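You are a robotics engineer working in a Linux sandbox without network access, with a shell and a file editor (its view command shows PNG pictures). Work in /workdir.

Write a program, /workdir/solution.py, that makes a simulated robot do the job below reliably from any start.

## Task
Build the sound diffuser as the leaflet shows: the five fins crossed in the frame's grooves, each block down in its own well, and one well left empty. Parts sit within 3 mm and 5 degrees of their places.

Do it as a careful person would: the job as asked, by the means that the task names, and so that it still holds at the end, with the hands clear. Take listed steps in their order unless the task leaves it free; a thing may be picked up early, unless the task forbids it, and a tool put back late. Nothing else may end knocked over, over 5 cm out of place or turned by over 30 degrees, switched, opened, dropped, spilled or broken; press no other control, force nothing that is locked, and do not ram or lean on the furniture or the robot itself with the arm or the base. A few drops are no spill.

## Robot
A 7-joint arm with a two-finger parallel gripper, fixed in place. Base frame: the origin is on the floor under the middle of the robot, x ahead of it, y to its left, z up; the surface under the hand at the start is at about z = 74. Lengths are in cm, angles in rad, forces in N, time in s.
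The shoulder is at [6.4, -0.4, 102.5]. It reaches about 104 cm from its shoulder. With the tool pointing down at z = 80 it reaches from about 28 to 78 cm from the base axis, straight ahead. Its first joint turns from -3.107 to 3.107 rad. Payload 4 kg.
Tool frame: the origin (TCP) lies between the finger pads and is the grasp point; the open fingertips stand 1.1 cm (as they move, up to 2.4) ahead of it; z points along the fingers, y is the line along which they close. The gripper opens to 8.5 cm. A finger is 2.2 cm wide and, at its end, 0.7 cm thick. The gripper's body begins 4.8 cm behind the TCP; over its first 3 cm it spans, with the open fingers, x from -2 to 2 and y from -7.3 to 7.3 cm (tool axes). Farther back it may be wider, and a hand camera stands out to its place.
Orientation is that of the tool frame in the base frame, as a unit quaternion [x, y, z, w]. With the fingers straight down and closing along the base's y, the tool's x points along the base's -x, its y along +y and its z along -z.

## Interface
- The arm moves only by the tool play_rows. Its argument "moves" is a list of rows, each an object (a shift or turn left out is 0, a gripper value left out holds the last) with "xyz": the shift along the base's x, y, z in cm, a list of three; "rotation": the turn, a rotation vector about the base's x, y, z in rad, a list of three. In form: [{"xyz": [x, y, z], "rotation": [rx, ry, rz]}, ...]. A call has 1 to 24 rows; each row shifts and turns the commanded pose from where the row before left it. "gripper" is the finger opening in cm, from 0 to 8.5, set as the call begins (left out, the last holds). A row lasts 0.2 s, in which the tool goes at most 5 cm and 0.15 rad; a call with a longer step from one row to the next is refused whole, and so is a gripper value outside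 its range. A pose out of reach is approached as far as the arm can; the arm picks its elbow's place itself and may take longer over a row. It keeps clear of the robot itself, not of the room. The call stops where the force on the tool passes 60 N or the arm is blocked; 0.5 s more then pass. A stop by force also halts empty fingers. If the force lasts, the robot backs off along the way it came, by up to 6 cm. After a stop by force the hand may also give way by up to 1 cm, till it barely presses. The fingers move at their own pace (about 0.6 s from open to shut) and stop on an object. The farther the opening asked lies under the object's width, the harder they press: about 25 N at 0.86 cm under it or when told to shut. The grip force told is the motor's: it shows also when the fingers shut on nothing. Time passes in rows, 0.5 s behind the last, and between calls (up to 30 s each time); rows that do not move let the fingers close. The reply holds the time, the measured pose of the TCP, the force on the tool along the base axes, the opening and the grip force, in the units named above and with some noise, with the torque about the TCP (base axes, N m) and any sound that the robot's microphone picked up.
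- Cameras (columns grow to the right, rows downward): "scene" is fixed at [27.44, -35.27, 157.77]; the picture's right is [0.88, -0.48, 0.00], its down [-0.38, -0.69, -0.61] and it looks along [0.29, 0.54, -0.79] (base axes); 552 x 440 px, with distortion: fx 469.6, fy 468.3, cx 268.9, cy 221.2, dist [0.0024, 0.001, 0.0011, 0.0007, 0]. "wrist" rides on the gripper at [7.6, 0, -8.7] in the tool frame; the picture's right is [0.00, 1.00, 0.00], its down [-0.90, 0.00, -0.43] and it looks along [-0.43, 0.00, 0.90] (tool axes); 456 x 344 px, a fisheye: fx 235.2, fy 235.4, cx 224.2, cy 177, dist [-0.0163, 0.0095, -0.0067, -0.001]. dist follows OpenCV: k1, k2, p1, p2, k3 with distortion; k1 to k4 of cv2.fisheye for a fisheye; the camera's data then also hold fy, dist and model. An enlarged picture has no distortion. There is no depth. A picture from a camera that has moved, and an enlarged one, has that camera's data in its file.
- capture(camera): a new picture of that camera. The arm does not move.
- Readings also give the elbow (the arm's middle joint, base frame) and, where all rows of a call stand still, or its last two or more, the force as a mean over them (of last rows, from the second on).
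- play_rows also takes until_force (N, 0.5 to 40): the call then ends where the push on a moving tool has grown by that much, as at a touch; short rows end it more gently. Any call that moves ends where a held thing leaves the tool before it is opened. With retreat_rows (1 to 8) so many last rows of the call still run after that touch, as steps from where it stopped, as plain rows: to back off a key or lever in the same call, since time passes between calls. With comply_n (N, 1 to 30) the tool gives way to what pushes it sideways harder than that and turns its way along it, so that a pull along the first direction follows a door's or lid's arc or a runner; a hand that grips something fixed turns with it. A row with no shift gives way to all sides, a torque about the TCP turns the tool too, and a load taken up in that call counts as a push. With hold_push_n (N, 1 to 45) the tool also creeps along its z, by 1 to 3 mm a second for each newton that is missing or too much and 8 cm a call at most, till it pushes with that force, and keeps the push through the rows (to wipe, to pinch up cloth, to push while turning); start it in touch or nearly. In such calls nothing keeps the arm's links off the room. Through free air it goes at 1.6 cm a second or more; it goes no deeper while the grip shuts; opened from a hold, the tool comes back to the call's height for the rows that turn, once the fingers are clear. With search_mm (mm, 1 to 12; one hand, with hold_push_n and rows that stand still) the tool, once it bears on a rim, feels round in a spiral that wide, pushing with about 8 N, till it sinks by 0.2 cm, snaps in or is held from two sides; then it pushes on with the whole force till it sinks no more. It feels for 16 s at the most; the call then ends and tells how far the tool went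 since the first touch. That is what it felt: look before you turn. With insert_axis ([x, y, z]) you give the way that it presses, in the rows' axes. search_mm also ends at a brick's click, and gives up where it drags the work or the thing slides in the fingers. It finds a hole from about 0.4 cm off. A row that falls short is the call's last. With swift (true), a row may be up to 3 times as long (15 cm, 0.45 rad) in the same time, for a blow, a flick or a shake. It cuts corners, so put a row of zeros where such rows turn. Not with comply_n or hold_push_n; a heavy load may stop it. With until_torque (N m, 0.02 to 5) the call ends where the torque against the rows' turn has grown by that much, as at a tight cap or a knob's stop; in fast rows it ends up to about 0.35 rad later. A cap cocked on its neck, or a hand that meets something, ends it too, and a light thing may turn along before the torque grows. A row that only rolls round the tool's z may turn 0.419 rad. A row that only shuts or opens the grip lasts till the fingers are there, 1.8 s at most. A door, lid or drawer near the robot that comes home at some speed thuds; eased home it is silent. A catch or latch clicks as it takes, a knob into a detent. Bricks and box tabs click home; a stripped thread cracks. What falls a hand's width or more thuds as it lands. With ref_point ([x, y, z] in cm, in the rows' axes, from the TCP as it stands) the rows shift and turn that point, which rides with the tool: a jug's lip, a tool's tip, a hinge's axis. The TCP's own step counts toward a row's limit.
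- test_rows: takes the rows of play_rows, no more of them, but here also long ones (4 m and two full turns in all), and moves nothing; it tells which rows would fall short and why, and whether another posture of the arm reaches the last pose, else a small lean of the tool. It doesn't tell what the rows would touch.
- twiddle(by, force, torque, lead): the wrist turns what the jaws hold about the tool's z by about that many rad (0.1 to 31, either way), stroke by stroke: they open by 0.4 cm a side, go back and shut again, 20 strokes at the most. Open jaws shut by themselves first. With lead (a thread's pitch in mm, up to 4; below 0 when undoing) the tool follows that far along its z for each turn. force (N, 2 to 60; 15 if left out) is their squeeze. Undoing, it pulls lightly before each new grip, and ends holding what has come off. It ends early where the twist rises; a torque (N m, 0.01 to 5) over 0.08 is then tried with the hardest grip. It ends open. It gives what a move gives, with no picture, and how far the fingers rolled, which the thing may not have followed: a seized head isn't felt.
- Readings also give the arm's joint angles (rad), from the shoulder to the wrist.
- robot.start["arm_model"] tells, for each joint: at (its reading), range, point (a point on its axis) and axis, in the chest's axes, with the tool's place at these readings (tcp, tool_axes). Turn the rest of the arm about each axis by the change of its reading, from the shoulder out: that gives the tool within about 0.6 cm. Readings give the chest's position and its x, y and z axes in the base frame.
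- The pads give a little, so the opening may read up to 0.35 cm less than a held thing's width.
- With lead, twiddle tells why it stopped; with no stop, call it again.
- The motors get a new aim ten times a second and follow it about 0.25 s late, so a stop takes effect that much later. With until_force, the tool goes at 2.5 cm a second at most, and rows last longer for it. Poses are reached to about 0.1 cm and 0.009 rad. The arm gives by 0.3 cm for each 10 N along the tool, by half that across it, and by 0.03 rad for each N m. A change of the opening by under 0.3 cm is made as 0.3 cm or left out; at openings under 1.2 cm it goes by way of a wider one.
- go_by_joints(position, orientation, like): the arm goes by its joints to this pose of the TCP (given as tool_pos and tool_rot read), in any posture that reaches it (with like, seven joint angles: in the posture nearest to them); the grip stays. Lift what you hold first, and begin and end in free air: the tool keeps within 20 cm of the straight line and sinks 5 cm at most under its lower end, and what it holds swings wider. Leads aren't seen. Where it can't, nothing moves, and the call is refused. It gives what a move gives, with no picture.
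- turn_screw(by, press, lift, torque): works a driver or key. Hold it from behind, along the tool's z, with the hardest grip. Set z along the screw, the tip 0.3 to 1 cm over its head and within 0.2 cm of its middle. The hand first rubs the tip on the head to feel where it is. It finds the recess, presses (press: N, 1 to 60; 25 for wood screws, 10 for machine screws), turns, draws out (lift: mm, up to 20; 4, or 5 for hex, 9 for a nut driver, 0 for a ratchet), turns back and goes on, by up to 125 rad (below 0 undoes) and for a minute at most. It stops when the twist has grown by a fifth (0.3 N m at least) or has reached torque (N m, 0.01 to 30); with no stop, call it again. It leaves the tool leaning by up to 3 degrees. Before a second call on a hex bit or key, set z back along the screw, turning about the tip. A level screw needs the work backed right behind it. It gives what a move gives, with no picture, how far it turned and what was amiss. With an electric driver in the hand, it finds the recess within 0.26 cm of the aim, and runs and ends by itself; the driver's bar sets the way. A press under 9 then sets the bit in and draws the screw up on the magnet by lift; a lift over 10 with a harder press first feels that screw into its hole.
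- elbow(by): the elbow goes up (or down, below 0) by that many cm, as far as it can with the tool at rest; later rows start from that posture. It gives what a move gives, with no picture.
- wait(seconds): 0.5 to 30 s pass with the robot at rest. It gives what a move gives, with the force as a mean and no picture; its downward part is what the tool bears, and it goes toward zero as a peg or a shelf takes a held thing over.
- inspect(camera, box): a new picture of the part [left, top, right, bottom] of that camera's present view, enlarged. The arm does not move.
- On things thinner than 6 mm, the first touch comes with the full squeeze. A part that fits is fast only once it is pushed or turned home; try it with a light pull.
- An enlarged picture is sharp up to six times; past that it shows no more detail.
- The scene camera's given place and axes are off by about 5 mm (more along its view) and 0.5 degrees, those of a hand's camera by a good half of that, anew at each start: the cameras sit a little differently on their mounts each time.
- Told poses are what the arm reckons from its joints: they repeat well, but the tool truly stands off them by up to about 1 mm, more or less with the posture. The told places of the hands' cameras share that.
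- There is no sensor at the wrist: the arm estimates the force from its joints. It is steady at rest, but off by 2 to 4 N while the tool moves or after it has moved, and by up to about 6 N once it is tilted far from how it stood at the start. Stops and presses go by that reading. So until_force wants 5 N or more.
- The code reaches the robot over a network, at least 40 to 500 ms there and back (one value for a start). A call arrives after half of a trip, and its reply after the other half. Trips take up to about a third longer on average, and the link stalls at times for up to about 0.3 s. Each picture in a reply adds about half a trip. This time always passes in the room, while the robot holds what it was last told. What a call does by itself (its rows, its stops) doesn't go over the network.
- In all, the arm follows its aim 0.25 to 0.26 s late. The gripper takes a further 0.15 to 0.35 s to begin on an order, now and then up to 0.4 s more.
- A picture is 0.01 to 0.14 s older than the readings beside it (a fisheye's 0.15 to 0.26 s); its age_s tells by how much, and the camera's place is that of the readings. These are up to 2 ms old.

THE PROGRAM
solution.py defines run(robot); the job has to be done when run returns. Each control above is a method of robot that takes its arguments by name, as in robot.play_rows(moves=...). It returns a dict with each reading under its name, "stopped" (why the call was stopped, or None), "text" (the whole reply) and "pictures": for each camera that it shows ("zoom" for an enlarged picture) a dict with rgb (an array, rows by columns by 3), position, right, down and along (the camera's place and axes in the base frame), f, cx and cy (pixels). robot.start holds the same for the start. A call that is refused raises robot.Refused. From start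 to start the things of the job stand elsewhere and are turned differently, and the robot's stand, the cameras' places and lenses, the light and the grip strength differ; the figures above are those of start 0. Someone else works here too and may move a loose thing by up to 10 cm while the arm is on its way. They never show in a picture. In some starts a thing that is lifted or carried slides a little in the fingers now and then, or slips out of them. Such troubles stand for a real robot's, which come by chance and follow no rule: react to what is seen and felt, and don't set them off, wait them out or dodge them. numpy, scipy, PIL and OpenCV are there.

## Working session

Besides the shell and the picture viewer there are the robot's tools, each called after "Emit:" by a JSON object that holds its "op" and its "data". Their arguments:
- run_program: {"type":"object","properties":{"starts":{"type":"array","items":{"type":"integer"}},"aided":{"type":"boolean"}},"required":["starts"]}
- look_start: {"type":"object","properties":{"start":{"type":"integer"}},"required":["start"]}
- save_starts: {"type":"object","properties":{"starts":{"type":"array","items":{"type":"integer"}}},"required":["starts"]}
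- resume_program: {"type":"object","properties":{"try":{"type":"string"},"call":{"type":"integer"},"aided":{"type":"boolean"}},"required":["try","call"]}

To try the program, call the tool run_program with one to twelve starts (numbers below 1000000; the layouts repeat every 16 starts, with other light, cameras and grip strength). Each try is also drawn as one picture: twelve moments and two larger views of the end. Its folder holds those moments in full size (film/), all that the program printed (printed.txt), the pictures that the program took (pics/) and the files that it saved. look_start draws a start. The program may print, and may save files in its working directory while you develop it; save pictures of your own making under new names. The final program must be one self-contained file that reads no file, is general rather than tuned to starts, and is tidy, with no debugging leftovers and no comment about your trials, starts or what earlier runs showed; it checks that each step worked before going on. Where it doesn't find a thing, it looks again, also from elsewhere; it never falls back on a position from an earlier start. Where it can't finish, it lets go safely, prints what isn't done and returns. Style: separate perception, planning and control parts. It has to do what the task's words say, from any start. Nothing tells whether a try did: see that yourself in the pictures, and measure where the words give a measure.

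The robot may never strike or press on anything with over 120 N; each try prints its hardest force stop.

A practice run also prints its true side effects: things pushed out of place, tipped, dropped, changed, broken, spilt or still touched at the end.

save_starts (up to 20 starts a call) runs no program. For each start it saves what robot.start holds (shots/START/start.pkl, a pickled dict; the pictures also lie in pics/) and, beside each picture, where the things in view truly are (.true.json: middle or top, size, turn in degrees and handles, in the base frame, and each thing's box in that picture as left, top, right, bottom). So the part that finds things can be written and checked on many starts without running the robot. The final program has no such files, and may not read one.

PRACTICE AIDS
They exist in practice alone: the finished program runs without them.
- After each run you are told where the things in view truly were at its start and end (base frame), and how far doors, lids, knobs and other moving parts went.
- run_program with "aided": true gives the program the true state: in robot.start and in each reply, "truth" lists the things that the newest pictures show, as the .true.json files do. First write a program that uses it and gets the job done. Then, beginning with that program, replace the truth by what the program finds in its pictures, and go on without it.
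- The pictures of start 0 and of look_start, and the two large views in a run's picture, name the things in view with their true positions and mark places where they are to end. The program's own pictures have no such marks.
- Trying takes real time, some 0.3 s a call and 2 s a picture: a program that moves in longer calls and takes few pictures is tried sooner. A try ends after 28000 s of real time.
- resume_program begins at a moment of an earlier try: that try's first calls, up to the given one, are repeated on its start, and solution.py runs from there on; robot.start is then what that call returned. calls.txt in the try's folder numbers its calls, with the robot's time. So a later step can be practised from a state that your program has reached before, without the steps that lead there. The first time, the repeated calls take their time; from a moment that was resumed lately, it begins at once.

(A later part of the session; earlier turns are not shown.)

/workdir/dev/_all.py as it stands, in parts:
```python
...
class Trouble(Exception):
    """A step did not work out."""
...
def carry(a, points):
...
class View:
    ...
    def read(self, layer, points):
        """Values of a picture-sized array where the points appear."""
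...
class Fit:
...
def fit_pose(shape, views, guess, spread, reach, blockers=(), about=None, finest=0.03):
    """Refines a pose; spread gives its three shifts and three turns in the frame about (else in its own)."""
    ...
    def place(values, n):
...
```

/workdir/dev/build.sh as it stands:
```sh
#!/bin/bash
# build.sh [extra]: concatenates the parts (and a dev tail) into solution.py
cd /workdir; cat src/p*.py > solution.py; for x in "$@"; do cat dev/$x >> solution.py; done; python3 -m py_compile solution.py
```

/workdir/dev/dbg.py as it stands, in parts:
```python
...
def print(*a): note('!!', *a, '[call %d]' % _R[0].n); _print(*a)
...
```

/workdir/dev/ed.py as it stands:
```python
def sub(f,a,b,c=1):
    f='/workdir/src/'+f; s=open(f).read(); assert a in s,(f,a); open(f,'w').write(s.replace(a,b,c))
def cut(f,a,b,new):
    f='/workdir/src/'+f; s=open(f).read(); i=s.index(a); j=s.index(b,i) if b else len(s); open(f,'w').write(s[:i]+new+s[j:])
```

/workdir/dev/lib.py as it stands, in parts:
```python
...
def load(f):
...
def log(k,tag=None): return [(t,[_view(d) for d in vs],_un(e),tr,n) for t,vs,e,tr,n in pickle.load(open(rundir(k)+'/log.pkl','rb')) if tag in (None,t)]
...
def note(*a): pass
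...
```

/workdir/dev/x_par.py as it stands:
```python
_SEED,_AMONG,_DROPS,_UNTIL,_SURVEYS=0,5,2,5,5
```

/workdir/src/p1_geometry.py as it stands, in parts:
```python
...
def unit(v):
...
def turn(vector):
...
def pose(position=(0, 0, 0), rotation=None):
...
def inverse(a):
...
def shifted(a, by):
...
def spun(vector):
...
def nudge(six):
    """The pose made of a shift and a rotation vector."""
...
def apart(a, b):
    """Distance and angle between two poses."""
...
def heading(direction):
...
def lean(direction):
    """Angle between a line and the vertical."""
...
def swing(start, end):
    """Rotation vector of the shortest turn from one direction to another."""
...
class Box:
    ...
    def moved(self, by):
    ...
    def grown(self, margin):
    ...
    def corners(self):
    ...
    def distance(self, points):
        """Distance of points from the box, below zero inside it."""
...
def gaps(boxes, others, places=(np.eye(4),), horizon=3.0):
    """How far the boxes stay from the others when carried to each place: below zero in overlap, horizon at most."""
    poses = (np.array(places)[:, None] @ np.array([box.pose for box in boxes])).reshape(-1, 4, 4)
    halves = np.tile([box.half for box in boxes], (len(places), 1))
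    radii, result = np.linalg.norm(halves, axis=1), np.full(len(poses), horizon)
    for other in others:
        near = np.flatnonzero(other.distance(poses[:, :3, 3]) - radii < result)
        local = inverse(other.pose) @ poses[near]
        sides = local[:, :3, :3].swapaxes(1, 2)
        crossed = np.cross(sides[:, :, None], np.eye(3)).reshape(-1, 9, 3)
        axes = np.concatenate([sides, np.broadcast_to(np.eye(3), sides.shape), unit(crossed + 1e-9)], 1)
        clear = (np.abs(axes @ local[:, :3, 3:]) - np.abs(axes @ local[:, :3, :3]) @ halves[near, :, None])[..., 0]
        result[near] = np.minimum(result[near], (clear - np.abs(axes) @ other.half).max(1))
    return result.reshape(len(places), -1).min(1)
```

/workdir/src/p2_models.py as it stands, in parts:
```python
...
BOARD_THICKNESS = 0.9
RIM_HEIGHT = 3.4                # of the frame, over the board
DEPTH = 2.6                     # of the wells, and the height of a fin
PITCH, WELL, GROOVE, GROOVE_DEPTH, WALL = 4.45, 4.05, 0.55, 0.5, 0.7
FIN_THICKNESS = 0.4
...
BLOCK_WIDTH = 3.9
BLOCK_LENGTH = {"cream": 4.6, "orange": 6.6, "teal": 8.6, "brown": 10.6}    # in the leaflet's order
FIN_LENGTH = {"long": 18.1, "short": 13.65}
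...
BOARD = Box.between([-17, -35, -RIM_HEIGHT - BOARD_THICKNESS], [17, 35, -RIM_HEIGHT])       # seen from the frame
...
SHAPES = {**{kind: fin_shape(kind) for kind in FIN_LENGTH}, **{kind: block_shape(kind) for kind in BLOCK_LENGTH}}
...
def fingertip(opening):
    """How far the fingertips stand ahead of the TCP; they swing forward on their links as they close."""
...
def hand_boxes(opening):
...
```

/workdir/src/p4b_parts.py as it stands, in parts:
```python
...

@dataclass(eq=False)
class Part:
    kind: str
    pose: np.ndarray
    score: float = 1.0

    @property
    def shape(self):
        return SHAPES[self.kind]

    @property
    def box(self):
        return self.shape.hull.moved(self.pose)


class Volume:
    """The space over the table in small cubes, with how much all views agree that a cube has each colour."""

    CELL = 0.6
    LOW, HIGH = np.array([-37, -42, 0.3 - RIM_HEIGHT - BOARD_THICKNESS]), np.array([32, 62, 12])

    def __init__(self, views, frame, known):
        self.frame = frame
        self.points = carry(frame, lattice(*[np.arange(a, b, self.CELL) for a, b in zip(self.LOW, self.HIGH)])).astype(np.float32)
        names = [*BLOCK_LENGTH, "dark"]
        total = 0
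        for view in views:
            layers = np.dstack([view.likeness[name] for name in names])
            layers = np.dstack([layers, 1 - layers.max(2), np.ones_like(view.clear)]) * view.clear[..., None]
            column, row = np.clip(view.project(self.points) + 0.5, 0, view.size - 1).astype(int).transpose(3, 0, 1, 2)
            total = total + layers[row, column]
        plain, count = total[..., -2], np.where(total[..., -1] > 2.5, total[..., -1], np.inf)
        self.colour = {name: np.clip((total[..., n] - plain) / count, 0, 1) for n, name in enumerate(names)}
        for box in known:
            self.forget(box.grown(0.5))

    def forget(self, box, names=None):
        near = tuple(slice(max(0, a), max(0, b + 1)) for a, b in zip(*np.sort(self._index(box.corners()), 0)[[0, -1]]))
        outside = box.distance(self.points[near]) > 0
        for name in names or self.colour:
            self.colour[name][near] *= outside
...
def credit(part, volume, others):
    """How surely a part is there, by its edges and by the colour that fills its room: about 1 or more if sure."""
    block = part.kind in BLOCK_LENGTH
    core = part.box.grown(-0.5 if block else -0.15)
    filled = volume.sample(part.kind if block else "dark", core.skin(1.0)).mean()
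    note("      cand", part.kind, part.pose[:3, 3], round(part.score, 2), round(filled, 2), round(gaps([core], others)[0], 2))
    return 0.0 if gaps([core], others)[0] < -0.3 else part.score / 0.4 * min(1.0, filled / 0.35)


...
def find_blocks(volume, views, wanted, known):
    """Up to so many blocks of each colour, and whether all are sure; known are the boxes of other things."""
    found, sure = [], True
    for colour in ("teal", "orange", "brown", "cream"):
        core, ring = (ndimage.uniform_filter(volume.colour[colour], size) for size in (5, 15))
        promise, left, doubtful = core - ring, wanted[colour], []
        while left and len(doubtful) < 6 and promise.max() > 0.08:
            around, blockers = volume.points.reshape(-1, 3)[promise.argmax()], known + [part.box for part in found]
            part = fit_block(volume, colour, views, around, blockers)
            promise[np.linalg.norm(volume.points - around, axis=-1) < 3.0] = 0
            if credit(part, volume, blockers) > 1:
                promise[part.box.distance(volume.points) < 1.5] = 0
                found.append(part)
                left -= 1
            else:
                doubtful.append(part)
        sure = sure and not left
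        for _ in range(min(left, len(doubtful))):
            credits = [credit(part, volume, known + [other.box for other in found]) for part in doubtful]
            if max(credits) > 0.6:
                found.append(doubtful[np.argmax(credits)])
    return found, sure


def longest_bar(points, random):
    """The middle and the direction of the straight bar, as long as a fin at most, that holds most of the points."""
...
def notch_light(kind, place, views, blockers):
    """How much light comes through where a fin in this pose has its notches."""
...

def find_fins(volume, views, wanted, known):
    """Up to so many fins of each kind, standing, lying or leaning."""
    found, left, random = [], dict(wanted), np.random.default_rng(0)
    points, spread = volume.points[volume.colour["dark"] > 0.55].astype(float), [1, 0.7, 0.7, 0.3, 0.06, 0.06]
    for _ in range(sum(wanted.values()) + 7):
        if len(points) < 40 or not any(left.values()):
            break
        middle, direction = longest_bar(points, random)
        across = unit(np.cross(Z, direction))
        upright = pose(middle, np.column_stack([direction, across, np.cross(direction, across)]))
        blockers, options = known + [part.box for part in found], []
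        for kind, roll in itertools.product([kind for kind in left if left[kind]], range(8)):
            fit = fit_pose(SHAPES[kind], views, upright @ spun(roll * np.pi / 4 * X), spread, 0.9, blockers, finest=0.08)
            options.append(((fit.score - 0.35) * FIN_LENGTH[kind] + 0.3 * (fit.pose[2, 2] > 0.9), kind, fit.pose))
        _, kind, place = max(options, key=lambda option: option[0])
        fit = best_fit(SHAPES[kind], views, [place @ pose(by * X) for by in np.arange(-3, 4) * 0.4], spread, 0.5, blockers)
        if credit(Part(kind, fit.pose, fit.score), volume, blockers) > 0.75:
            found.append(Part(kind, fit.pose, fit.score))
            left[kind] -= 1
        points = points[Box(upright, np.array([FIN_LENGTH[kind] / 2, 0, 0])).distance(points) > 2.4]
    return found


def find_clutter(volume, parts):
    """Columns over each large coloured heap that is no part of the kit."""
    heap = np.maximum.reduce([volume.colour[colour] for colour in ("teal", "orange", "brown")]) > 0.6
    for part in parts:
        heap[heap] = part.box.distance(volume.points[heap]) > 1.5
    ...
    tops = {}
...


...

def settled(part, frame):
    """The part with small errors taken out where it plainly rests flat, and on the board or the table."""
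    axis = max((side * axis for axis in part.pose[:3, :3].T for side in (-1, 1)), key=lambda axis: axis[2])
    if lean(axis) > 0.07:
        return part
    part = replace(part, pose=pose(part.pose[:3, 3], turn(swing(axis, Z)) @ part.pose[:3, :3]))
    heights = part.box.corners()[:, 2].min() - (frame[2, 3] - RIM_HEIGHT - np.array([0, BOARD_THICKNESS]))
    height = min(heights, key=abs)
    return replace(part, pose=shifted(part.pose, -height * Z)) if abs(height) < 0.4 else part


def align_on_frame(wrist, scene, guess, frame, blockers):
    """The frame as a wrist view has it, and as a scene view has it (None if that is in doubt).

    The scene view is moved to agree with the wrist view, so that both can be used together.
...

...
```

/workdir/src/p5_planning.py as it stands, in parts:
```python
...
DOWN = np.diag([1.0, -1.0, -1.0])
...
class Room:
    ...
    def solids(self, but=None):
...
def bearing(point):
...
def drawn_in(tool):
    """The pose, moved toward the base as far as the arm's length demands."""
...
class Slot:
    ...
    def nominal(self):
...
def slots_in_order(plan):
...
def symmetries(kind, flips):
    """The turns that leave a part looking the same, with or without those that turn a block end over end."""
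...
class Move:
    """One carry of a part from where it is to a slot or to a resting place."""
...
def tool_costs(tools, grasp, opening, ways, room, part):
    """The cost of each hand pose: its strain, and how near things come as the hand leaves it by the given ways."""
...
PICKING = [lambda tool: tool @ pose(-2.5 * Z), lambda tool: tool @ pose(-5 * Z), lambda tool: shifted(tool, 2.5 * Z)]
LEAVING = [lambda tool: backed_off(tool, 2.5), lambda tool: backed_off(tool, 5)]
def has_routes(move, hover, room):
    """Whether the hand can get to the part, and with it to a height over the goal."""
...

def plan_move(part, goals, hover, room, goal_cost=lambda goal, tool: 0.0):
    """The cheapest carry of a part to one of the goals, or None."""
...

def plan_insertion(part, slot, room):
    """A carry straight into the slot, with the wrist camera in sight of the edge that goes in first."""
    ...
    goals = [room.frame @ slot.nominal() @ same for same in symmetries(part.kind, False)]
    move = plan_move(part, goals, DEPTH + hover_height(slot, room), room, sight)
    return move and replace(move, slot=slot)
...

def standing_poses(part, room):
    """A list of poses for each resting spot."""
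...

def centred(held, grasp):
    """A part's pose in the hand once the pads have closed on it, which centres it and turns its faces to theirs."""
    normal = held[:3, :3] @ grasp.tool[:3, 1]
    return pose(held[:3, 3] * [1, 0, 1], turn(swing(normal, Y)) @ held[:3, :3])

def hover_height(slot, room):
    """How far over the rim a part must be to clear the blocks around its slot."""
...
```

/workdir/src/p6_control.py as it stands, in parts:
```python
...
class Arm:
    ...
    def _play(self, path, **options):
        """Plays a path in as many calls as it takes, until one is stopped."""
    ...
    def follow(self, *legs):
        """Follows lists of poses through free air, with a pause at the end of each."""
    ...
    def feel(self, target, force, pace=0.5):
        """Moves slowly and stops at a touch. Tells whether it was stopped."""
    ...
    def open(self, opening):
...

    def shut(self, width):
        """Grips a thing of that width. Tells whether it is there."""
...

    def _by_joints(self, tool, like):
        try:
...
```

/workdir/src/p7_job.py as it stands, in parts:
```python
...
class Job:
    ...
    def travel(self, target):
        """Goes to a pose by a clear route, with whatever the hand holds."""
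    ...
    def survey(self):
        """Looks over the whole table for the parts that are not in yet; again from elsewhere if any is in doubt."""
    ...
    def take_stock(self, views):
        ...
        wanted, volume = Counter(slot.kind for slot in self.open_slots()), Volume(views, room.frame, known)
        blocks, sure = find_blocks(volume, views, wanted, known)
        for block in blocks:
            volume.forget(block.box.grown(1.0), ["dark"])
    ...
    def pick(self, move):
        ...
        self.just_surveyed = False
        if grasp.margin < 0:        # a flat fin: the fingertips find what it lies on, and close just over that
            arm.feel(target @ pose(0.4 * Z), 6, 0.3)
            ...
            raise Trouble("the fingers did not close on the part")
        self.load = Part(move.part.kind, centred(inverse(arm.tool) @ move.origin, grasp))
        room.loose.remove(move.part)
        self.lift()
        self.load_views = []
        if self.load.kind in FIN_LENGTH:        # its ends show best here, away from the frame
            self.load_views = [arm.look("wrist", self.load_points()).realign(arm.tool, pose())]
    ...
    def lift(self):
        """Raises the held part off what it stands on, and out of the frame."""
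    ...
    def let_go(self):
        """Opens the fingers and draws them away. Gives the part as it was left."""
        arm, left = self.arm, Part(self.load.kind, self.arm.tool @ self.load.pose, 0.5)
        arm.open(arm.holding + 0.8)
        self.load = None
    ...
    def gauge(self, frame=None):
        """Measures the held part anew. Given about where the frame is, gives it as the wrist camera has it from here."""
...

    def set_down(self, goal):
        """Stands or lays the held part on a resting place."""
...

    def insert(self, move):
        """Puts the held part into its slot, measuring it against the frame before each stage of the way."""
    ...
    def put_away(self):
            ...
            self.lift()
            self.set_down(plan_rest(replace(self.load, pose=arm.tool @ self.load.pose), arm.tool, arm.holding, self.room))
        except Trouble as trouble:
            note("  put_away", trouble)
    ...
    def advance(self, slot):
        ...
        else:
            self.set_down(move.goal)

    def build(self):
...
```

```bash
cd /workdir; python3 - <<'E'
exec(open('dev/ed.py').read())
cut('p4b_parts.py','def find_fins(','def find_clutter(','''def fit_fin(kinds, views, bar, blockers):
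    """The fin that suits the views best along a bar. Its notches tell which way up it is."""
    def merit(fin):
        light = np.clip(notch_light(fin.kind, fin.pose, views, blockers), -0.2, 0.5)
        return (fin.score + 0.2 * light - 0.35) * FIN_LENGTH[fin.kind]

    def best(guesses, reach):
        spread = [1, 0.7, 0.7, 0.3, 0.06, 0.06]
        fits = [(kind, fit_pose(SHAPES[kind], views, guess, spread, reach, blockers, finest=0.08)) for kind, guess in guesses]
        return max((Part(kind, fit.pose, fit.score) for kind, fit in fits), key=merit)

    fin = best([(kind, bar @ spun(roll * np.pi / 4 * X)) for kind in kinds for roll in range(8)], 0.9)
    if fin.score < 0.25:
        return fin
    fin = best([(kind, fin.pose @ pose(by * X)) for kind in kinds for by in (0, -2.2, 2.2, -PITCH, PITCH)], 0.9)
    return best([(fin.kind, fin.pose @ nudge([by, 0, 0, flip, 0, 0]))
                 for by in np.arange(-2, 3) * 0.5 for flip in (0, np.pi)], 0.5)


def find_fins(volume, views, wanted, known):
    """Up to so many fins of each kind, standing, lying or leaning."""
    found, left, random = [], dict(wanted), np.random.default_rng(0)
    points = volume.points[volume.colour["dark"] > 0.55].astype(float)
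    for _ in range(sum(wanted.values()) + 7):
        if len(points) < 40 or not any(left.values()):
            break
        middle, direction = longest_bar(points, random)
        across, blockers = unit(np.cross(Z, direction)), known + [part.box for part in found]
        bar = pose(middle, np.column_stack([direction, across, np.cross(direction, across)]))
        fin = fit_fin([kind for kind in left if left[kind]], views, bar, blockers)
        if credit(fin, volume, blockers) > (0.75 if notch_light(fin.kind, fin.pose, views, blockers) > 0.12 else 1.15):
            found.append(fin)
            left[fin.kind] -= 1
            bar = fin.pose
        points = points[Box(bar, FIN_LENGTH[fin.kind] / 2 * X).distance(points) > 2.4]
    return found


''')
sub('p4b_parts.py','''    if lean(axis) > 0.07:
        return part
    part = replace(part, pose=pose(part.pose[:3, 3], turn(swing(axis, Z)) @ part.pose[:3, :3]))
''','''    level = replace(part, pose=pose(part.pose[:3, 3], turn(swing(axis, Z)) @ part.pose[:3, :3]))
    if lean(axis) > 0.09 or np.abs(level.box.corners() - part.box.corners())[:, 2].max() > 0.25:
        return part
    part = level
''')
sub('p1_geometry.py','''        local = inverse(other.pose) @ poses[near]
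''','''        if not len(near):
            continue
        local = inverse(other.pose) @ poses[near]
''')
cut('p5_planning.py','@dataclass\nclass Grasp:','@dataclass\nclass Move:','''@dataclass
class Grasp:
    tool: np.ndarray            # the hand's pose as seen from the part
    width: float                # of the part between the pads
    cost: float
    margin: float = 0.15        # the least gap that the hand may keep to other things
    square: bool = True         # whether the pads lie flat on the part, so that its pose in the hand is known

    @staticmethod
    def by_tip(tip, rotation, width, *rest):
        return Grasp(pose(tip - fingertip(width) * rotation[:, 2], rotation), width, *rest)


def upright_grasps(kind):
    """Blocks are held near their top, fins by their faces over their upper edge."""
    if kind in BLOCK_LENGTH:
        return [Grasp.by_tip([0.8 * np.sin(pitch), 0, BLOCK_LENGTH[kind] / 2 - depth], turn(-pitch * Y) @ DOWN, BLOCK_WIDTH,
                             0.8 * abs(pitch) + 0.35 * abs(depth - 2.8))
                for pitch in np.radians(np.arange(-90, 91, 7.5)) for depth in (1.2, 1.6, 2.1, 2.7, 3.3)]
    return [Grasp.by_tip([along, 0, DEPTH / 2 - depth], turn(-pitch * Y) @ DOWN, FIN_THICKNESS,
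                         1.5 * abs(pitch) + 0.2 * abs(along) + 2.1 - depth)
            for depth in (2.1, 1.7, 1.1) for pitch in np.radians([0, -10, 10, -20, 20, -30, 30, -40, 40])
            for along in np.arange(-13, 14) * 0.45]


def edge_grasps(fin, closing, square):
    """Grasps from above over a fin's long edges, closing along a line in its own axes, fingertips beside its underside."""
    half, down = fin.shape.hull.half, np.cross(X, closing)
    down, grasps = down * np.sign(-down @ fin.pose[2, :3] + 1e-9), []
    for way, pitch, along, under in itertools.product((-1, 1), np.radians([0, -15, 15, -30, 30]),
                                                      np.arange(-4, 5) * half[0] / 6, (-0.3, 0.0, 0.25, 0.6)):
        rotation = np.column_stack([np.cross(way * closing, down), way * closing, down]) @ turn(pitch * Y)
        tip = along * X + (np.abs(down) @ half + under - 1.1 * abs(np.sin(pitch))) * down
        cost = 0.2 * abs(along) + 2 * abs(pitch) + 0.6 - under + 3 * (under < 0)
        grasps.append(Grasp.by_tip(tip, rotation, 2 * np.abs(closing) @ half, cost, -0.12, square))
    return grasps


def square_grasps(fin):
    """The grasps that suit a fin as it is: standing either way up, or lying about flat."""
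    if lean(fin.pose[:3, 1]) < 0.5:
        return [grasp for grasp in edge_grasps(fin, Z, True) if grasp.cost < 3]
    flip = spun(np.pi * X * (fin.pose[2, 2] < 0))
    return [replace(grasp, tool=flip @ grasp.tool) for grasp in upright_grasps(fin.kind)[::2]]


''')
cut('p5_planning.py','def plan_move(','def plan_insertion(','''def best_pick(part, grasp, room):
    """The cheapest way to close on a part in a grasp: its cost, the part's like pose for it, and the opening."""
    origins = [part.pose @ same for same in symmetries(part.kind, True)]
    tools, openings = [origin @ grasp.tool for origin in origins], grasp.width + np.array([1.0, 1.8])
    free = gaps(hand_boxes(grasp.width), room.solids(part), tools, 0.5) >= grasp.margin
    picks = np.full((2, len(tools)), np.inf)
    for n, extra in enumerate((0.4, 0.0)):
        picks[n, free] = extra + tool_costs(np.array(tools)[free], grasp, openings[n], PICKING, room, part)
        free = np.isfinite(picks[n])
    wide, origin = np.unravel_index(picks.argmin(), picks.shape)
    return picks.min(), origins[origin], openings[wide]


def plan_move(part, grasps, goals, hover, room, goal_cost=lambda goal, tool: 0.0):
    """The cheapest carry of a part in one of the grasps to one of the goals, or None."""
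    moves = []
    for grasp in sorted(grasps, key=lambda grasp: grasp.cost):
        bound = sorted(move.cost for move in moves)[2] if len(moves) > 2 else np.inf
        if grasp.cost >= bound:
            break
        pick, origin, opening = best_pick(part, grasp, room)
        if grasp.cost + pick >= bound:
            continue
        puts = np.array([goal_cost(goal, goal @ grasp.tool) for goal in goals], float)
        fit = np.flatnonzero(np.isfinite(puts))
        puts[fit] += tool_costs([goals[n] @ grasp.tool for n in fit], grasp, grasp.width + 0.8, LEAVING, room, part)
        if np.isfinite(puts.min()):
            moves.append(Move(part, grasp, origin, goals[puts.argmin()], opening, grasp.cost + pick + puts.min()))
    moves.sort(key=lambda move: move.cost)
    return next((move for move in moves[:5] if has_routes(move, hover, room)), None)


''')
sub('p5_planning.py','move = plan_move(part, goals, DEPTH + hover_height(slot, room), room, sight)','move = plan_move(part, upright_grasps(part.kind), goals, DEPTH + hover_height(slot, room), room, sight)')
cut('p5_planning.py','def standing_poses(','def centred(','''def poses_at_spots(part, rotation, room, lift=0.0):
    """For each resting spot, a list of poses that differ from the rotation by turns about the vertical."""
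    height = np.abs(rotation[2]) @ part.shape.hull.half + lift
    return [[pose(spot + height * Z, turn(yaw * Z) @ rotation) for yaw in np.radians(np.arange(0, 360, 30))]
            for spot in resting_spots(part, room)]


def standing_poses(part, room):
    return poses_at_spots(part, np.eye(3), room)


def lying_poses(block, room):
    """A list of poses for each resting spot and each line that the block may lie along."""
    return [[pose(spot + BLOCK_WIDTH / 2 * Z, turn((bearing(spot) + yaw + flip) * Z) @ turn(side * np.pi / 2 * Y))
             for flip in (0, np.pi) for side in (-1, 1)]
            for spot in resting_spots(block, room) for yaw in np.radians([90, 0, 45, 135])]


def perches(fin, blocks, room):
    """Poses of a fin laid flat on a tall block, upper edge toward the robot, where the hand can take it by its faces."""
    for block in sorted(blocks, key=lambda block: apart(block.pose, room.frame)[0]):
        top = block.pose[:3, 3] + (BLOCK_LENGTH[block.kind] + FIN_THICKNESS) / 2 * Z
        for yaw in bearing(top) + np.radians([0, -30, 30, -60, 60, -90, 90]):
            perch = pose(top, turn((yaw - np.pi / 2) * Z) @ turn(np.pi / 2 * X))
            if lean(block.pose[:3, 2]) < 0.02 and gaps([fin.shape.hull.grown(X + Z).moved(perch)], room.parts(block))[0] > 0.3:
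                yield [perch]


def plan_parking(part, grasps, places, room, helps=lambda part, room: True):
    """A carry to the first of the places (lists of poses) that can be reached and after which things are better."""
    for goals in places:
        move = plan_move(part, grasps, goals, 2, room)
        if move:
            rested = Part(part.kind, move.goal)
            if helps(rested, replace(room, loose=[rested] + [other for other in room.loose if other is not part])):
                return move
    return None


def plan_scoop(fin, room):
    """A carry that takes a fin as it lies, however askew, and lets it sink flat on a resting spot."""
    grasps = edge_grasps(fin, unit(np.cross(Z, fin.pose[:3, 0])) @ fin.pose[:3, :3], False)
    return plan_parking(fin, grasps, poses_at_spots(fin, fin.pose[:3, :3], room, 0.7), room)


def plan_clearing(part, room):
    """A carry that takes a part out of the way."""
    grasps = upright_grasps(part.kind)
    move = plan_parking(part, grasps, standing_poses(part, room), room)
    return move or (plan_scoop(part, room) if part.kind in FIN_LENGTH
                    else plan_parking(part, grasps, lying_poses(part, room), room))


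def plan_block_regrasp(block, slot, room):
    """A carry that stands a block where it can be taken for its slot, or lays it where it can be stood up."""
    def can_insert(block, room):
        return plan_insertion(block, slot, room)

    def stand_up(block, room):
        return plan_parking(block, grasps, standing_poses(block, room), room, can_insert)

    grasps = upright_grasps(block.kind)
    return stand_up(block, room) or plan_parking(block, grasps, lying_poses(block, room), room,
                                                 lambda *after: can_insert(*after) or stand_up(*after))


def plan_fin_regrasp(fin, slot, room):
    """A carry that lays a fin on a tall block, or one that prepares for that by moving such a block or the fin."""
    def perch_on(blocks, room):
        return plan_parking(fin, grasps, perches(fin, blocks, room), room,
                            lambda perched, after: plan_insertion(perched, slot, after))

    takeable = (grasp for grasp in sorted(square_grasps(fin), key=lambda grasp: grasp.cost)
                if np.isfinite(best_pick(fin, grasp, room)[0]))
    grasps, tall = list(itertools.islice(takeable, 60)), [part for part in room.loose if part.kind in ("teal", "brown")]
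    move = grasps and perch_on(tall, room)
    if not move and fin.pose[2, 3] > room.frame[2, 3] - RIM_HEIGHT - 0.3:       # not yet flat on the table
        move = plan_scoop(fin, room)
    for block in tall if grasps else ():
        move = move or plan_parking(block, upright_grasps(block.kind), standing_poses(block, room), room,
                                    lambda stood, after: perch_on([stood], after))
    return move or None


def plan_rest(part, tool, width, room):
    """A resting place for a part that is in the hand already."""
    grasp = Grasp(inverse(part.pose) @ tool, width, 0.0, -0.15)
    for goals in standing_poses(part, room) + poses_at_spots(part, part.pose[:3, :3], room, 0.3):
        costs = tool_costs([goal @ grasp.tool for goal in goals], grasp, width + 0.8, LEAVING, room, None)
        if np.isfinite(costs.min()):
            return goals[costs.argmin()]
    raise Trouble("found no resting place for the part")


def plan_next(slot, room):
    """The next carry toward filling a slot: straight in, by a resting place, or of a part that is in the way."""
    def cheapest(moves):
        return min(filter(None, moves), key=lambda move: move.cost, default=None)

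    column = SHAPES[slot.kind].hull.grown(3 * Z + 0.2).moved(room.frame @ slot.nominal())
    in_the_way = [part for part in room.loose if gaps([column], [part.box])[0] < 0]
    parts = [part for part in in_the_way if part.kind == slot.kind] or [part for part in room.loose if part.kind == slot.kind]
    if not parts:
        raise Trouble(f"found no part for the {slot}")
    regrasp = plan_fin_regrasp if slot.kind in FIN_LENGTH else plan_block_regrasp
    move = (cheapest(plan_clearing(part, room) for part in in_the_way if part not in parts)
            or cheapest(plan_insertion(part, slot, room) for part in parts)
            or cheapest(regrasp(part, slot, room) for part in parts))
    nearness = {other: gaps([part.box for part in parts], [other.box], horizon=4.0)[0] for other in room.loose}
    for other in sorted(nearness, key=nearness.get):
        if not move and other not in parts and nearness[other] < 4.0:
            move = plan_clearing(other, room)
    if not move:
        raise Trouble(f"found no way to take the part for the {slot}")
    return move


''')
sub('p5_planning.py','''    normal = held[:3, :3] @ grasp.tool[:3, 1]
''','''    normal = held[:3, :3] @ grasp.tool[:3, 1]
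''')
cut('p6_control.py','    def shut(self','    def _by_joints','''    def shut(self, least, most):
        """Grips a thing whose width lies between these. Tells whether it is there."""
        self._play([self.aim] * 5, gripper=max(least - 1.0, 0.0))
        if least - min(0.4, 0.6 * least) < self.opening < most + 0.4:
            self.holding = least
        return bool(self.holding)

''')
cut('p7_job.py','        if grasp.margin < 0: ','        self.load = Part(move.part.kind','''        arm.feel(target, 10 if grasp.margin > 0 else 20)
        if apart(arm.tool, target)[0] > 0.5:
            raise Trouble("the fingers met something on the way down")
        if not arm.shut(*([grasp.width] * 2 if grasp.square else (FIN_THICKNESS, DEPTH))):
            raise Trouble("the fingers did not close on the part")
''')
sub('p7_job.py','''        self.lift()
        self.load_views = []
        if self.load.kind in FIN_LENGTH: ''','''        self.lift()
        self.load_views = []
        if move.slot and self.load.kind in FIN_LENGTH: ''')
sub('p7_job.py','arm.open(arm.holding + 0.8)','arm.open(arm.opening + 0.8)')
cut('p7_job.py','    def set_down(','    def insert(','''    def set_down(self, goal, measure):
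        """Stands or lays the held part on a resting place."""
        arm = self.arm
        self.travel(drawn_in(shifted(goal, 2 * Z) @ inverse(self.load.pose)))
        if measure:
            self.gauge()
        arm.follow([shifted(goal, 1.0 * Z) @ inverse(self.load.pose)])
        if not arm.feel(shifted(arm.aim, -3 * Z), 8, 0.3):
            raise Trouble("found nothing to set the part on")
        note("    set down", (arm.tool @ self.load.pose - goal)[:3, 3])
        arm.feel(shifted(arm.aim, 0.1 * Z), 20)
        self.room.loose.append(settled(self.let_go(), self.room.frame))

''')
sub('p7_job.py','''            self.set_down(plan_rest(replace(self.load, pose=arm.tool @ self.load.pose), arm.tool, arm.holding, self.room))
''','''            held = replace(self.load, pose=arm.tool @ self.load.pose)
            self.set_down(plan_rest(held, arm.tool, arm.opening, self.room), measure=True)
''')
sub('p7_job.py','''            self.set_down(move.goal)
''','''            self.set_down(move.goal, measure=move.grasp.square)
            if not move.grasp.square:
                self.survey()
''')
E
cat > dev/t33.py <<'E'
exec(open('/workdir/dev/lib.py').read())
import sys
PLAN={}
for r,row in zip((2,1,0),('tcbo','ob.t','ctoc')):
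    for c,k in zip((3,2,1,0),row):
        if k!='.': PLAN[r,c]={x[0]:x for x in BLOCK_LENGTH}[k]
def play(room,steps=6):
    slot=[s for s in slots_in_order(PLAN) if s not in room.placed][0]; out=[]
    for i in range(steps):
        t0=time.time()
        try: m=plan_next(slot,room)
        except Trouble as e: out.append(f'{e} {time.time()-t0:.0f}s'); break
        out.append(f"{m.part.kind}{m.part.pose[:3,3].round(0)} {'IN' if m.slot else 'to '+str(m.goal[:3,3].round(0))} {'' if m.grasp.square else 'scoop'} w{m.grasp.width:.1f} c{m.cost:.1f} {time.time()-t0:.0f}s")
        room.loose.remove(m.part)
        if m.slot:
            room.placed[slot]=Part(m.part.kind,m.goal)
            if all(p.pose[2,2]>.99 for p in room.loose if p.kind in FIN_LENGTH): break
            slot=[s for s in slots_in_order(PLAN) if s not in room.placed][0]; continue
        g=m.goal
        if not m.grasp.square: g=pose([*g[:2,3],room.frame[2,3]-4.1],turn(heading(g[:3,0])*Z)@turn(np.pi/2*X))
        room.loose.append(Part(m.part.kind,g))
    print('\n'.join('    '+o for o in out),flush=True)
if __name__=='__main__':
  for a in sys.argv[1:]:
    k,i=a.split(':'); tag,views,room,tr,n=log(k,'survey')[int(i)]; print(a,[(p.kind,p.pose[:3,3].round(1),round(np.degrees(np.arccos(p.pose[2,2])))) for p in room.loose if p.kind in FIN_LENGTH and p.pose[2,2]<.99])
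    play(room)
E
(timeout 570 python3 dev/t33.py 015_start1:1 015_start3:1 015_start7:2 > /tmp/a.txt 2>&1 & timeout 570 python3 dev/t33.py 015_start15:3 015_start15:5 > /tmp/b.txt 2>&1; wait); cat /tmp/a.txt /tmp/b.txt
```

```text
015_start1:1 [('long', array([58.7,  4.4, 78.5]), 90)]
    long[59.  4. 78.] to [29. 38. 75.] scoop w2.6 c1.4 13s
    long[ 50. -10.  76.] IN  w0.4 c0.7 3s
    long[29. 38. 74.] to [66. 28. 84.]  w2.6 c3.0 7s
    long[66. 28. 84.] IN  w0.4 c5.2 3s
015_start3:1 [('long', array([ 58. , -14. ,  75.1]), 90)]
    long[ 50. -25.  76.] IN  w0.4 c0.4 2s
    long[ 58. -14.  75.] to [67. 15. 84.]  w2.6 c3.8 5s
    long[67. 15. 84.] IN  w0.4 c3.4 3s
015_start7:2 [('short', array([ 73.5, -21.5,  75.5]), 110)]
    short[ 74. -22.  75.] to [ 40. -30.  75.] scoop w2.6 c2.5 2s
    short[ 40. -30.  74.] to [79. 21. 86.]  w2.6 c2.9 31s
    short[79. 21. 86.] IN  w0.4 c4.2 8s
015_start15:3 [('long', array([ 54.6, -37.6,  75.5]), 105)]
    long[ 55. -38.  76.] to [63. -2. 84.]  w2.6 c3.1 12s
    long[63. -2. 84.] IN  w0.4 c3.1 4s
015_start15:5 [('long', array([ 54.7, -37.6,  75.7]), 130)]
    long[ 55. -38.  76.] to [ 29. -40.  76.] scoop w2.2 c2.2 3s
    long[ 29. -40.  74.] to [63. -2. 84.]  w2.6 c2.4 11s
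    long[63. -2. 84.] IN  w0.4 c3.1 3s
```

```bash
cd /workdir; python3 - <<'E'
exec(open('dev/ed.py').read())
sub('p5_planning.py','if lean(fin.pose[:3, 1]) < 0.5:','if lean(fin.pose[:3, 1]) < 0.15:')
sub('p4b_parts.py','''    """Up to so many blocks of each colour, and whether all are sure; known are the boxes of other things."""
    found, sure = [], True
''','''    """Up to so many blocks of each colour, and which of them are in doubt; known are the boxes of other things."""
    found, in_doubt = [], []
''')
sub('p4b_parts.py','''        sure = sure and not left
''','')
sub('p4b_parts.py','''                found.append(doubtful[np.argmax(credits)])
    return found, sure
''','''                found.append(doubtful[np.argmax(credits)])
                in_doubt.append(found[-1])
    return found, in_doubt
''')
sub('p7_job.py','''        blocks, sure = find_blocks(volume, views, wanted, known)
''','''        blocks, in_doubt = find_blocks(volume, views, wanted, known)
        sure = all(any(old.kind == block.kind and apart(old.pose, block.pose)[0] < 0.4 for old in room.loose)
                   for block in in_doubt)
''')
E
grep -E 'cand' runs/015_start15/notes.txt | head -40; echo '_SEED,_AMONG,_DROPS,_UNTIL,_SURVEYS=0,5,2,5,7' > dev/x_par.py; dev/build.sh dbg.py x_par.py x_drop.py
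```

```text
      cand teal [63.25 -2.01 79.19] 0.5 0.95 2.64
      cand teal [66.36  7.74 79.14] 0.51 1.0 3.0
      cand teal [63.92 15.07 79.19] 0.49 0.97 3.0
      cand orange [55.98 11.1  78.19] 0.46 0.98 3.0
      cand orange [56.32 -0.02 78.2 ] 0.47 0.85 3.0
      cand orange [48.27 27.19 77.27] 0.5 0.95 3.0
      cand brown [73.79  7.3  80.17] 0.5 0.89 3.0
      cand brown [71.65 17.1  80.15] 0.49 0.88 3.0
      cand cream [48.71  7.49 77.19] 0.47 0.56 3.0
      cand cream [37.21 16.56 76.22] 0.42 0.49 3.0
      cand cream [41.16  1.75 76.65] 0.39 0.52 3.0
      cand cream [41.17  1.76 76.65] 0.4 0.52 3.0
      cand cream [37.21 16.57 76.17] 0.4 0.49 -3.4
      cand cream [48.67  7.46 77.17] 0.5 0.55 -3.39
      cand cream [ 30.32 -50.32  83.84] 0.14 0.08 3.0
      cand cream [ 22.48 -52.33  79.24] 0.13 0.06 3.0
      cand cream [41.16  1.75 76.65] 0.39 0.52 3.0
      cand cream [41.17  1.76 76.65] 0.4 0.52 3.0
      cand cream [37.21 16.57 76.17] 0.4 0.49 -3.4
      cand cream [48.67  7.46 77.17] 0.5 0.55 -3.39
      cand cream [ 30.32 -50.32  83.84] 0.14 0.08 3.0
      cand cream [ 22.48 -52.33  79.24] 0.13 0.06 3.0
      cand short [ 69.85 -40.13  76.26] 0.55 0.71 3.0
      cand long [ 49.72 -40.14  76.26] 0.48 0.64 3.0
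      cand short [26.56 38.02 84.88] 0.31 0.39 3.0
      cand long [ 54.84 -40.14  76.21] 0.48 0.56 3.0
      cand short [ 59.8  -40.11  76.22] 0.51 0.6 3.0
      cand teal [63.26 -2.01 79.19] 0.5 0.93 2.64
      cand teal [66.37  7.72 79.19] 0.52 1.0 3.0
      cand teal [63.96 15.06 79.21] 0.49 0.98 3.0
      cand orange [56.03 11.12 78.21] 0.49 0.96 3.0
      cand orange [56.36 -0.05 78.21] 0.46 0.84 3.0
      cand orange [48.31 27.16 77.29] 0.5 0.96 3.0
      cand brown [73.81  7.3  80.18] 0.49 0.9 3.0
      cand brown [71.65 17.1  80.17] 0.5 0.87 3.0
      cand cream [37.21 16.56 76.27] 0.44 0.48 3.0
      cand cream [48.73  7.49 77.2 ] 0.48 0.51 3.0
      cand cream [41.16  1.75 76.67] 0.4 0.49 3.0
      cand cream [41.16  1.75 76.67] 0.4 0.49 3.0
      cand cream [ 26.02 -56.75  78.92] 0.2 0.16 3.0
```

Emit:
{"op": "run_program", "data": {"starts": [1,3,7,15], "aided": true}}

```text
start 1: the program ran to its end; ended at 701 s after 309 calls; force stops 0; side effects: none; picture: runs/016_start1/film.png
truly, at the start (base frame, cm): long fin middle [49.7, -10.0, 76.2], turned -90.0 degrees; long fin middle [54.7, -10.0, 76.2], turned -90.0 degrees; short fin middle [59.7, -10.0, 76.2], turned -90.0 degrees; short fin middle [64.7, -10.0, 76.2], turned -90.0 degrees; short fin middle [69.7, -10.0, 76.2], turned -90.0 degrees; cream block middle [39.3, 48.7, 76.3], turned -59.0 degrees; cream block middle [48.7, 37.5, 77.2], turned -90.0 degrees; cream block middle [44.5, 28.8, 77.2], turned 129.0 degrees; orange block middle [53.9, 43.8, 78.2], turned -57.0 degrees; orange block middle [56.3, 37.5, 78.2], turned -90.0 degrees; orange block middle [56.3, 30.0, 78.2], turned -90.0 degrees; teal block middle [63.9, 45.0, 79.2], turned -90.0 degrees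; teal block middle [65.5, 37.2, 79.2], turned -63.0 degrees; teal block middle [66.1, 28.3, 79.2], turned 16.0 degrees; brown block middle [74.3, 44.7, 80.2], turned 44.0 degrees; brown block middle [71.5, 37.5, 80.2], turned -90.0 degrees
truly, at the end (base frame, cm): long fin middle [62.8, 14.0, 77.0], turned 90.0 degrees; long fin middle [58.4, 13.9, 77.0], turned 90.0 degrees; short fin middle [60.6, 9.5, 77.0], turned 0.0 degrees; short fin middle [60.6, 13.9, 77.0], turned 0.0 degrees; short fin middle [60.6, 18.3, 77.0], turned 0.0 degrees; cream block middle [39.3, 48.7, 76.3], turned -59.0 degrees; cream block middle [48.7, 37.5, 77.2], turned -90.0 degrees; cream block middle [44.5, 28.8, 77.2], turned 129.0 degrees; orange block middle [53.9, 43.8, 78.2], turned -57.0 degrees; orange block middle [56.3, 37.5, 78.2], turned -90.0 degrees; orange block middle [56.3, 30.0, 78.2], turned -90.0 degrees; teal block middle [63.9, 45.0, 79.2], turned -90.0 degrees; teal block middle [65.5, 37.2, 79.2], turned -63.0 degrees; teal block middle [66.1, 28.3, 79.2], turned 16.0 degrees; brown block middle [74.3, 44.7, 80.2], turned 44.0 degrees; brown block middle [71.5, 37.5, 80.2], turned -90.0 degrees
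long fin (0,): DROPPED
long fin (1,): DROPPED

start 3: the program ran to its end; ended at 1091 s after 385 calls; force stops 0; side effects: none; picture: runs/016_start3/film.png
truly, at the start (base frame, cm): long fin middle [49.7, -25.0, 76.2], turned -90.0 degrees; long fin middle [54.7, -25.0, 76.2], turned -90.0 degrees; short fin middle [59.7, -25.0, 76.2], turned -90.0 degrees; short fin middle [64.7, -25.0, 76.2], turned -90.0 degrees; short fin middle [69.7, -25.0, 76.2], turned -90.0 degrees; cream block middle [35.7, 38.1, 76.3], turned 166.0 degrees; cream block middle [35.6, 15.4, 76.3], turned -79.0 degrees; cream block middle [41.2, 14.6, 75.9], turned 98.0 degrees; orange block middle [51.9, 40.1, 77.3], turned -160.0 degrees; orange block middle [56.3, 22.5, 78.2], turned -90.0 degrees; orange block middle [58.8, 15.1, 78.2], turned 118.0 degrees; teal block middle [63.9, 30.0, 79.2], turned -90.0 degrees; teal block middle [63.9, 22.5, 79.2], turned -90.0 degrees; teal block middle [66.5, 15.2, 79.2], turned -7.0 degrees; brown block middle [69.7, 31.2, 80.2], turned 102.0 degrees; brown block middle [69.6, 22.7, 80.2], turned -171.0 degrees
truly, at the end (base frame, cm): long fin middle [62.8, -1.1, 77.0], turned 90.0 degrees; long fin middle [58.4, -1.1, 77.0], turned 90.0 degrees; short fin middle [60.6, -1.1, 77.0], turned 0.0 degrees; short fin middle [34.5, -33.9, 74.2], turned -72.0 degrees; short fin middle [60.7, -5.5, 77.0], turned -180.0 degrees; cream block middle [35.7, 38.1, 76.3], turned 166.0 degrees; cream block middle [35.6, 15.4, 76.3], turned -79.0 degrees; cream block middle [41.2, 14.6, 75.9], turned 98.0 degrees; orange block middle [51.9, 40.1, 77.3], turned -160.0 degrees; orange block middle [56.3, 22.5, 78.2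], turned -90.0 degrees; orange block middle [58.8, 15.1, 78.2], turned 119.0 degrees; teal block middle [63.9, 30.0, 79.2], turned -90.0 degrees; teal block middle [63.9, 22.5, 79.2], turned -90.0 degrees; teal block middle [66.5, 15.2, 79.2], turned -7.0 degrees; brown block middle [69.7, 31.2, 80.2], turned 102.0 degrees; brown block middle [69.6, 22.7, 80.2], turned -171.0 degrees
long fin (1,): DROPPED
short fin (0,): DROPPED
short fin (2,): found no way to take the part for the short fin (2,)
short fin (2,): found no way to take the part for the short fin (2,)
short fin (2,): found no way to take the part for the short fin (2,)
short fin (2,): found no way to take the part for the short fin (2,)

start 7: the program ran to its end; ended at 774 s after 313 calls; force stops 0; side effects: none; picture: runs/016_start7/film.png
truly, at the start (base frame, cm): long fin middle [54.7, -30.0, 76.2], turned -90.0 degrees; long fin middle [59.7, -30.0, 76.2], turned -90.0 degrees; short fin middle [64.7, -30.0, 76.2], turned -90.0 degrees; short fin middle [69.7, -30.0, 76.2], turned -90.0 degrees; short fin middle [74.7, -30.0, 76.2], turned -90.0 degrees; cream block middle [39.3, 26.3, 76.3], turned 124.0 degrees; cream block middle [47.1, 17.1, 76.9], turned 48.0 degrees; cream block middle [54.3, 7.0, 77.2], turned -78.0 degrees; orange block middle [50.9, 33.0, 77.3], turned -95.0 degrees; orange block middle [60.1, 20.1, 78.2], turned 87.0 degrees; orange block middle [61.4, 7.9, 78.2], turned -143.0 degrees; teal block middle [68.9, 25.0, 79.2], turned -90.0 degrees; teal block middle [68.9, 17.5, 79.2], turned -90.0 degrees; teal block middle [68.9, 10.0, 79.2], turned -90.0 degrees; brown block middle [74.7, 27.7, 80.2], turned -6.0 degrees; brown block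 middle [78.7, 20.5, 80.2], turned 163.0 degrees
truly, at the end (base frame, cm): long fin middle [63.5, -5.9, 77.0], turned 90.0 degrees; long fin middle [67.9, -5.9, 77.0], turned 90.0 degrees; short fin middle [65.7, -10.3, 77.0], turned 0.0 degrees; short fin middle [65.7, -5.9, 77.0], turned 180.0 degrees; short fin middle [65.7, -1.5, 77.0], turned 180.0 degrees; cream block middle [39.3, 26.3, 76.3], turned 124.0 degrees; cream block middle [47.1, 17.1, 76.9], turned 48.0 degrees; cream block middle [54.3, 7.0, 77.2], turned -78.0 degrees; orange block middle [50.9, 33.0, 77.3], turned -95.0 degrees; orange block middle [60.1, 20.1, 78.2], turned 87.0 degrees; orange block middle [61.4, 7.9, 78.2], turned -143.0 degrees; teal block middle [68.9, 25.0, 79.2], turned -90.0 degrees; teal block middle [68.9, 17.5, 79.2], turned -90.0 degrees; teal block middle [68.9, 10.0, 79.2], turned -90.0 degrees; brown block middle [74.7, 27.7, 80.2], turned -6.0 degrees; brown block middle [78.7, 20.5, 80.2], turned 163.0 degrees
long fin (0,): DROPPED
long fin (1,): DROPPED

start 15: the program ran to its end; ended at 690 s after 297 calls; force stops 0; side effects: none; picture: runs/016_start15/film.png
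truly, at the start (base frame, cm): long fin middle [49.7, -40.0, 76.2], turned -90.0 degrees; long fin middle [54.7, -40.0, 76.2], turned -90.0 degrees; short fin middle [59.7, -40.0, 76.2], turned -90.0 degrees; short fin middle [64.7, -40.0, 76.2], turned -90.0 degrees; short fin middle [69.7, -40.0, 76.2], turned -90.0 degrees; cream block middle [37.2, 16.6, 76.3], turned 33.0 degrees; cream block middle [48.7, 7.5, 77.2], turned -90.0 degrees; cream block middle [41.2, 1.8, 76.7], turned 46.0 degrees; orange block middle [48.3, 27.1, 77.3], turned 12.0 degrees; orange block middle [56.0, 11.1, 78.2], turned 66.0 degrees; orange block middle [56.3, 0.0, 78.2], turned -90.0 degrees; teal block middle [63.9, 15.0, 79.2], turned -90.0 degrees; teal block middle [66.3, 7.7, 79.2], turned -3.0 degrees; teal block middle [63.2, -2.0, 79.2], turned 0.0 degrees; brown block middle [71.6, 17.0, 80.2], turned 0.0 degrees; brown block middle [73.7, 7.2, 80.2], turned -134.0 degrees
truly, at the end (base frame, cm): long fin middle [58.6, -15.9, 77.0], turned 90.0 degrees; long fin middle [63.0, -15.9, 77.0], turned 90.0 degrees; short fin middle [60.8, -20.4, 77.0], turned 0.0 degrees; short fin middle [60.8, -16.0, 77.0], turned -180.0 degrees; short fin middle [60.8, -11.5, 77.0], turned -180.0 degrees; cream block middle [37.2, 16.6, 76.3], turned 33.0 degrees; cream block middle [48.7, 7.5, 77.2], turned -90.0 degrees; cream block middle [41.2, 1.8, 76.7], turned 46.0 degrees; orange block middle [48.3, 27.1, 77.3], turned 12.0 degrees; orange block middle [56.0, 11.1, 78.2], turned 66.0 degrees; orange block middle [56.3, 0.0, 78.2], turned -90.0 degrees; teal block middle [63.9, 15.0, 79.2], turned -90.0 degrees; teal block middle [66.3, 7.7, 79.2], turned -3.0 degrees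; teal block middle [63.2, -2.0, 79.2], turned 0.0 degrees; brown block middle [71.6, 17.0, 80.2], turned 0.0 degrees; brown block middle [73.7, 7.2, 80.2], turned -134.0 degrees
short fin (0,): DROPPED
short fin (1,): DROPPED
```

```bash
cd /workdir; python3 dev/sm.py '016*'; for r in 1 3 7 15; do echo == $r; grep -E 'DROP at|PARK|^    (long|short) .* ([1-9][0-9]*) 0' runs/016_start$r/notes.txt | cut -c1-130; done; python3 dev/t33.py 016_start3:-1
```

```text
016_start1 calls 309 time 1209 cpu 331 frame 0.76/0.81 scene 0.80/0.82 held 0.61/0.65 settle -0.05/-0.03 sits 0.64/0.65 there 0.57/0.72 2v 0
     [11/16] l <DROPPED [call 54]> [11/16] l~ l-10 <DROPPED [call 125]> [11/15] l s s s
016_start15 calls 297 time 1462 cpu 622 frame 0.66/0.71 scene 0.83/0.84 held 0.55/0.61 settle -0.09/-0.07 sits 0.59/0.64 there 0.54/0.74 2v 0
     [11/16] [21/16] l l s <DROPPED [call 151]> [11/14] s s-10 <DROPPED [call 229]> [11/12] s-20
016_start3 calls 385 time 1636 cpu 593 frame 0.74/0.77 scene 0.79/0.81 held 0.58/0.63 settle -0.03/-0.03 sits 0.65/0.67 there 0.52/0.66 2v 0
     [11/16] l l <DROPPED [call 89]> [11/15] l@3 s <DROPPED [call 159]> [11/14] s s sP [11/12] <found no way to take the part for the short fin (2,) [call 299]> [11/12] <found no way to take the part for the short fin (2,) [call 326]> [11/12] <found no way to take the part for the short fin (2,) [call 353]> [11/12] <found no way to take the part for the short fin (2,) [call 380]>
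016_start7 calls 313 time 1257 cpu 324 frame 0.75/0.79 scene 0.79/0.82 held 0.59/0.64 settle -0.06/-0.03 sits 0.63/0.66 there 0.47/1.00 2v 0
     [11/16] l <DROPPED [call 55]> [11/16] l l <DROPPED [call 127]> [11/15] l s s-10 s-20
== 1
    DROP at [ -5.99 -24.11  -0.05]
    DROP at [ -4.93 -13.31   3.86]
== 3
    DROP at [ -8.28 -19.32   3.86]
    DROP at [  3.78 -22.65   3.84]
    short [ 62.99 -23.21  75.55] 102 0.53
short fin (2,) short [ 62.99 -23.21  75.55] pitch 0 at [ 0.   -1.9  -0.39] cost 1.1 PARK [ 34.59 -33.96  75.68]
    short [ 34.   -34.1   73.86] 89 0.6
    short [ 33.99 -34.07  73.84] 89 0.59
    short [ 34.03 -34.08  73.89] 89 0.6
    short [ 33.98 -34.11  73.86] 89 0.58
== 7
    DROP at [-2.52 -0.73  3.85]
    long [63.14 -6.37 78.43] 9 0.52
    DROP at [ -5.99 -24.22   3.92]
== 15
    DROP at [ -0.97 -24.06   1.78]
    short [ 59.72 -40.15  76.32] 7 0.5
    DROP at [-0.01  0.    3.89]
016_start3:-1 [('short', array([ 34. , -34.1,  73.9]), 89)]
    found no way to take the part for the short fin (2,) 1s
```

```bash
cd /workdir; python3 - <<'E'
exec(open('dev/ed.py').read())
cut('p4b_parts.py','def settled(','def align_on_frame(','''def settled(part, frame):
    """The part with small errors taken out: it rests flat where it nearly does, and on the board or the table."""
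    axis = max((side * axis for axis in part.pose[:3, :3].T for side in (-1, 1)), key=lambda axis: axis[2])
    level = replace(part, pose=pose(part.pose[:3, 3], turn(swing(axis, Z)) @ part.pose[:3, :3]))
    flat = lean(axis) < 0.09 and np.abs(level.box.corners() - part.box.corners())[:, 2].max() < 0.3
    part = level if flat else part
    corners = carry(inverse(frame), part.box.corners())
    off_board = (np.abs(corners[:, :2]) - BOARD.half[:2]).max(1)
    floors = [-RIM_HEIGHT] * int(off_board.min() < 1) + [-RIM_HEIGHT - BOARD_THICKNESS] * int(off_board.max() > -1)
    height = min(corners[:, 2].min() - np.array(floors), key=abs)
    return replace(part, pose=shifted(part.pose, -height * Z)) if height < (0.45 if flat else -0.3) else part


''')
sub('p4b_parts.py','part.score / 0.4 * min','part.score / 0.37 * min')
sub('p4b_parts.py','> 0.12 else 1.15)','> 0.12 else 1.25)')
E
cat > dev/t34.py <<'E'
exec(open('/workdir/dev/t33.py').read().split("if __name__")[0])
tag,views,room,tr,n=log('016_start3','survey')[-1]; room.loose=[settled(p,room.frame) for p in room.loose]; print(room.loose[-1]); play(room)
E
python3 dev/t34.py; echo '_SEED,_AMONG,_DROPS,_UNTIL,_SURVEYS=1,16,5,16,11' > dev/x_par.py; dev/build.sh dbg.py x_par.py x_drop.py
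```

```text
Part(kind='short', pose=array([[ -0.28 ,  -0.035,  -0.959,  33.979],
       [  0.959,   0.031,  -0.281, -34.114],
       [  0.039,  -0.999,   0.025,  74.459],
       [  0.   ,   0.   ,   0.   ,   1.   ]]), score=np.float64(0.5774172144718636))
    found no way to take the part for the short fin (2,) 99s
```

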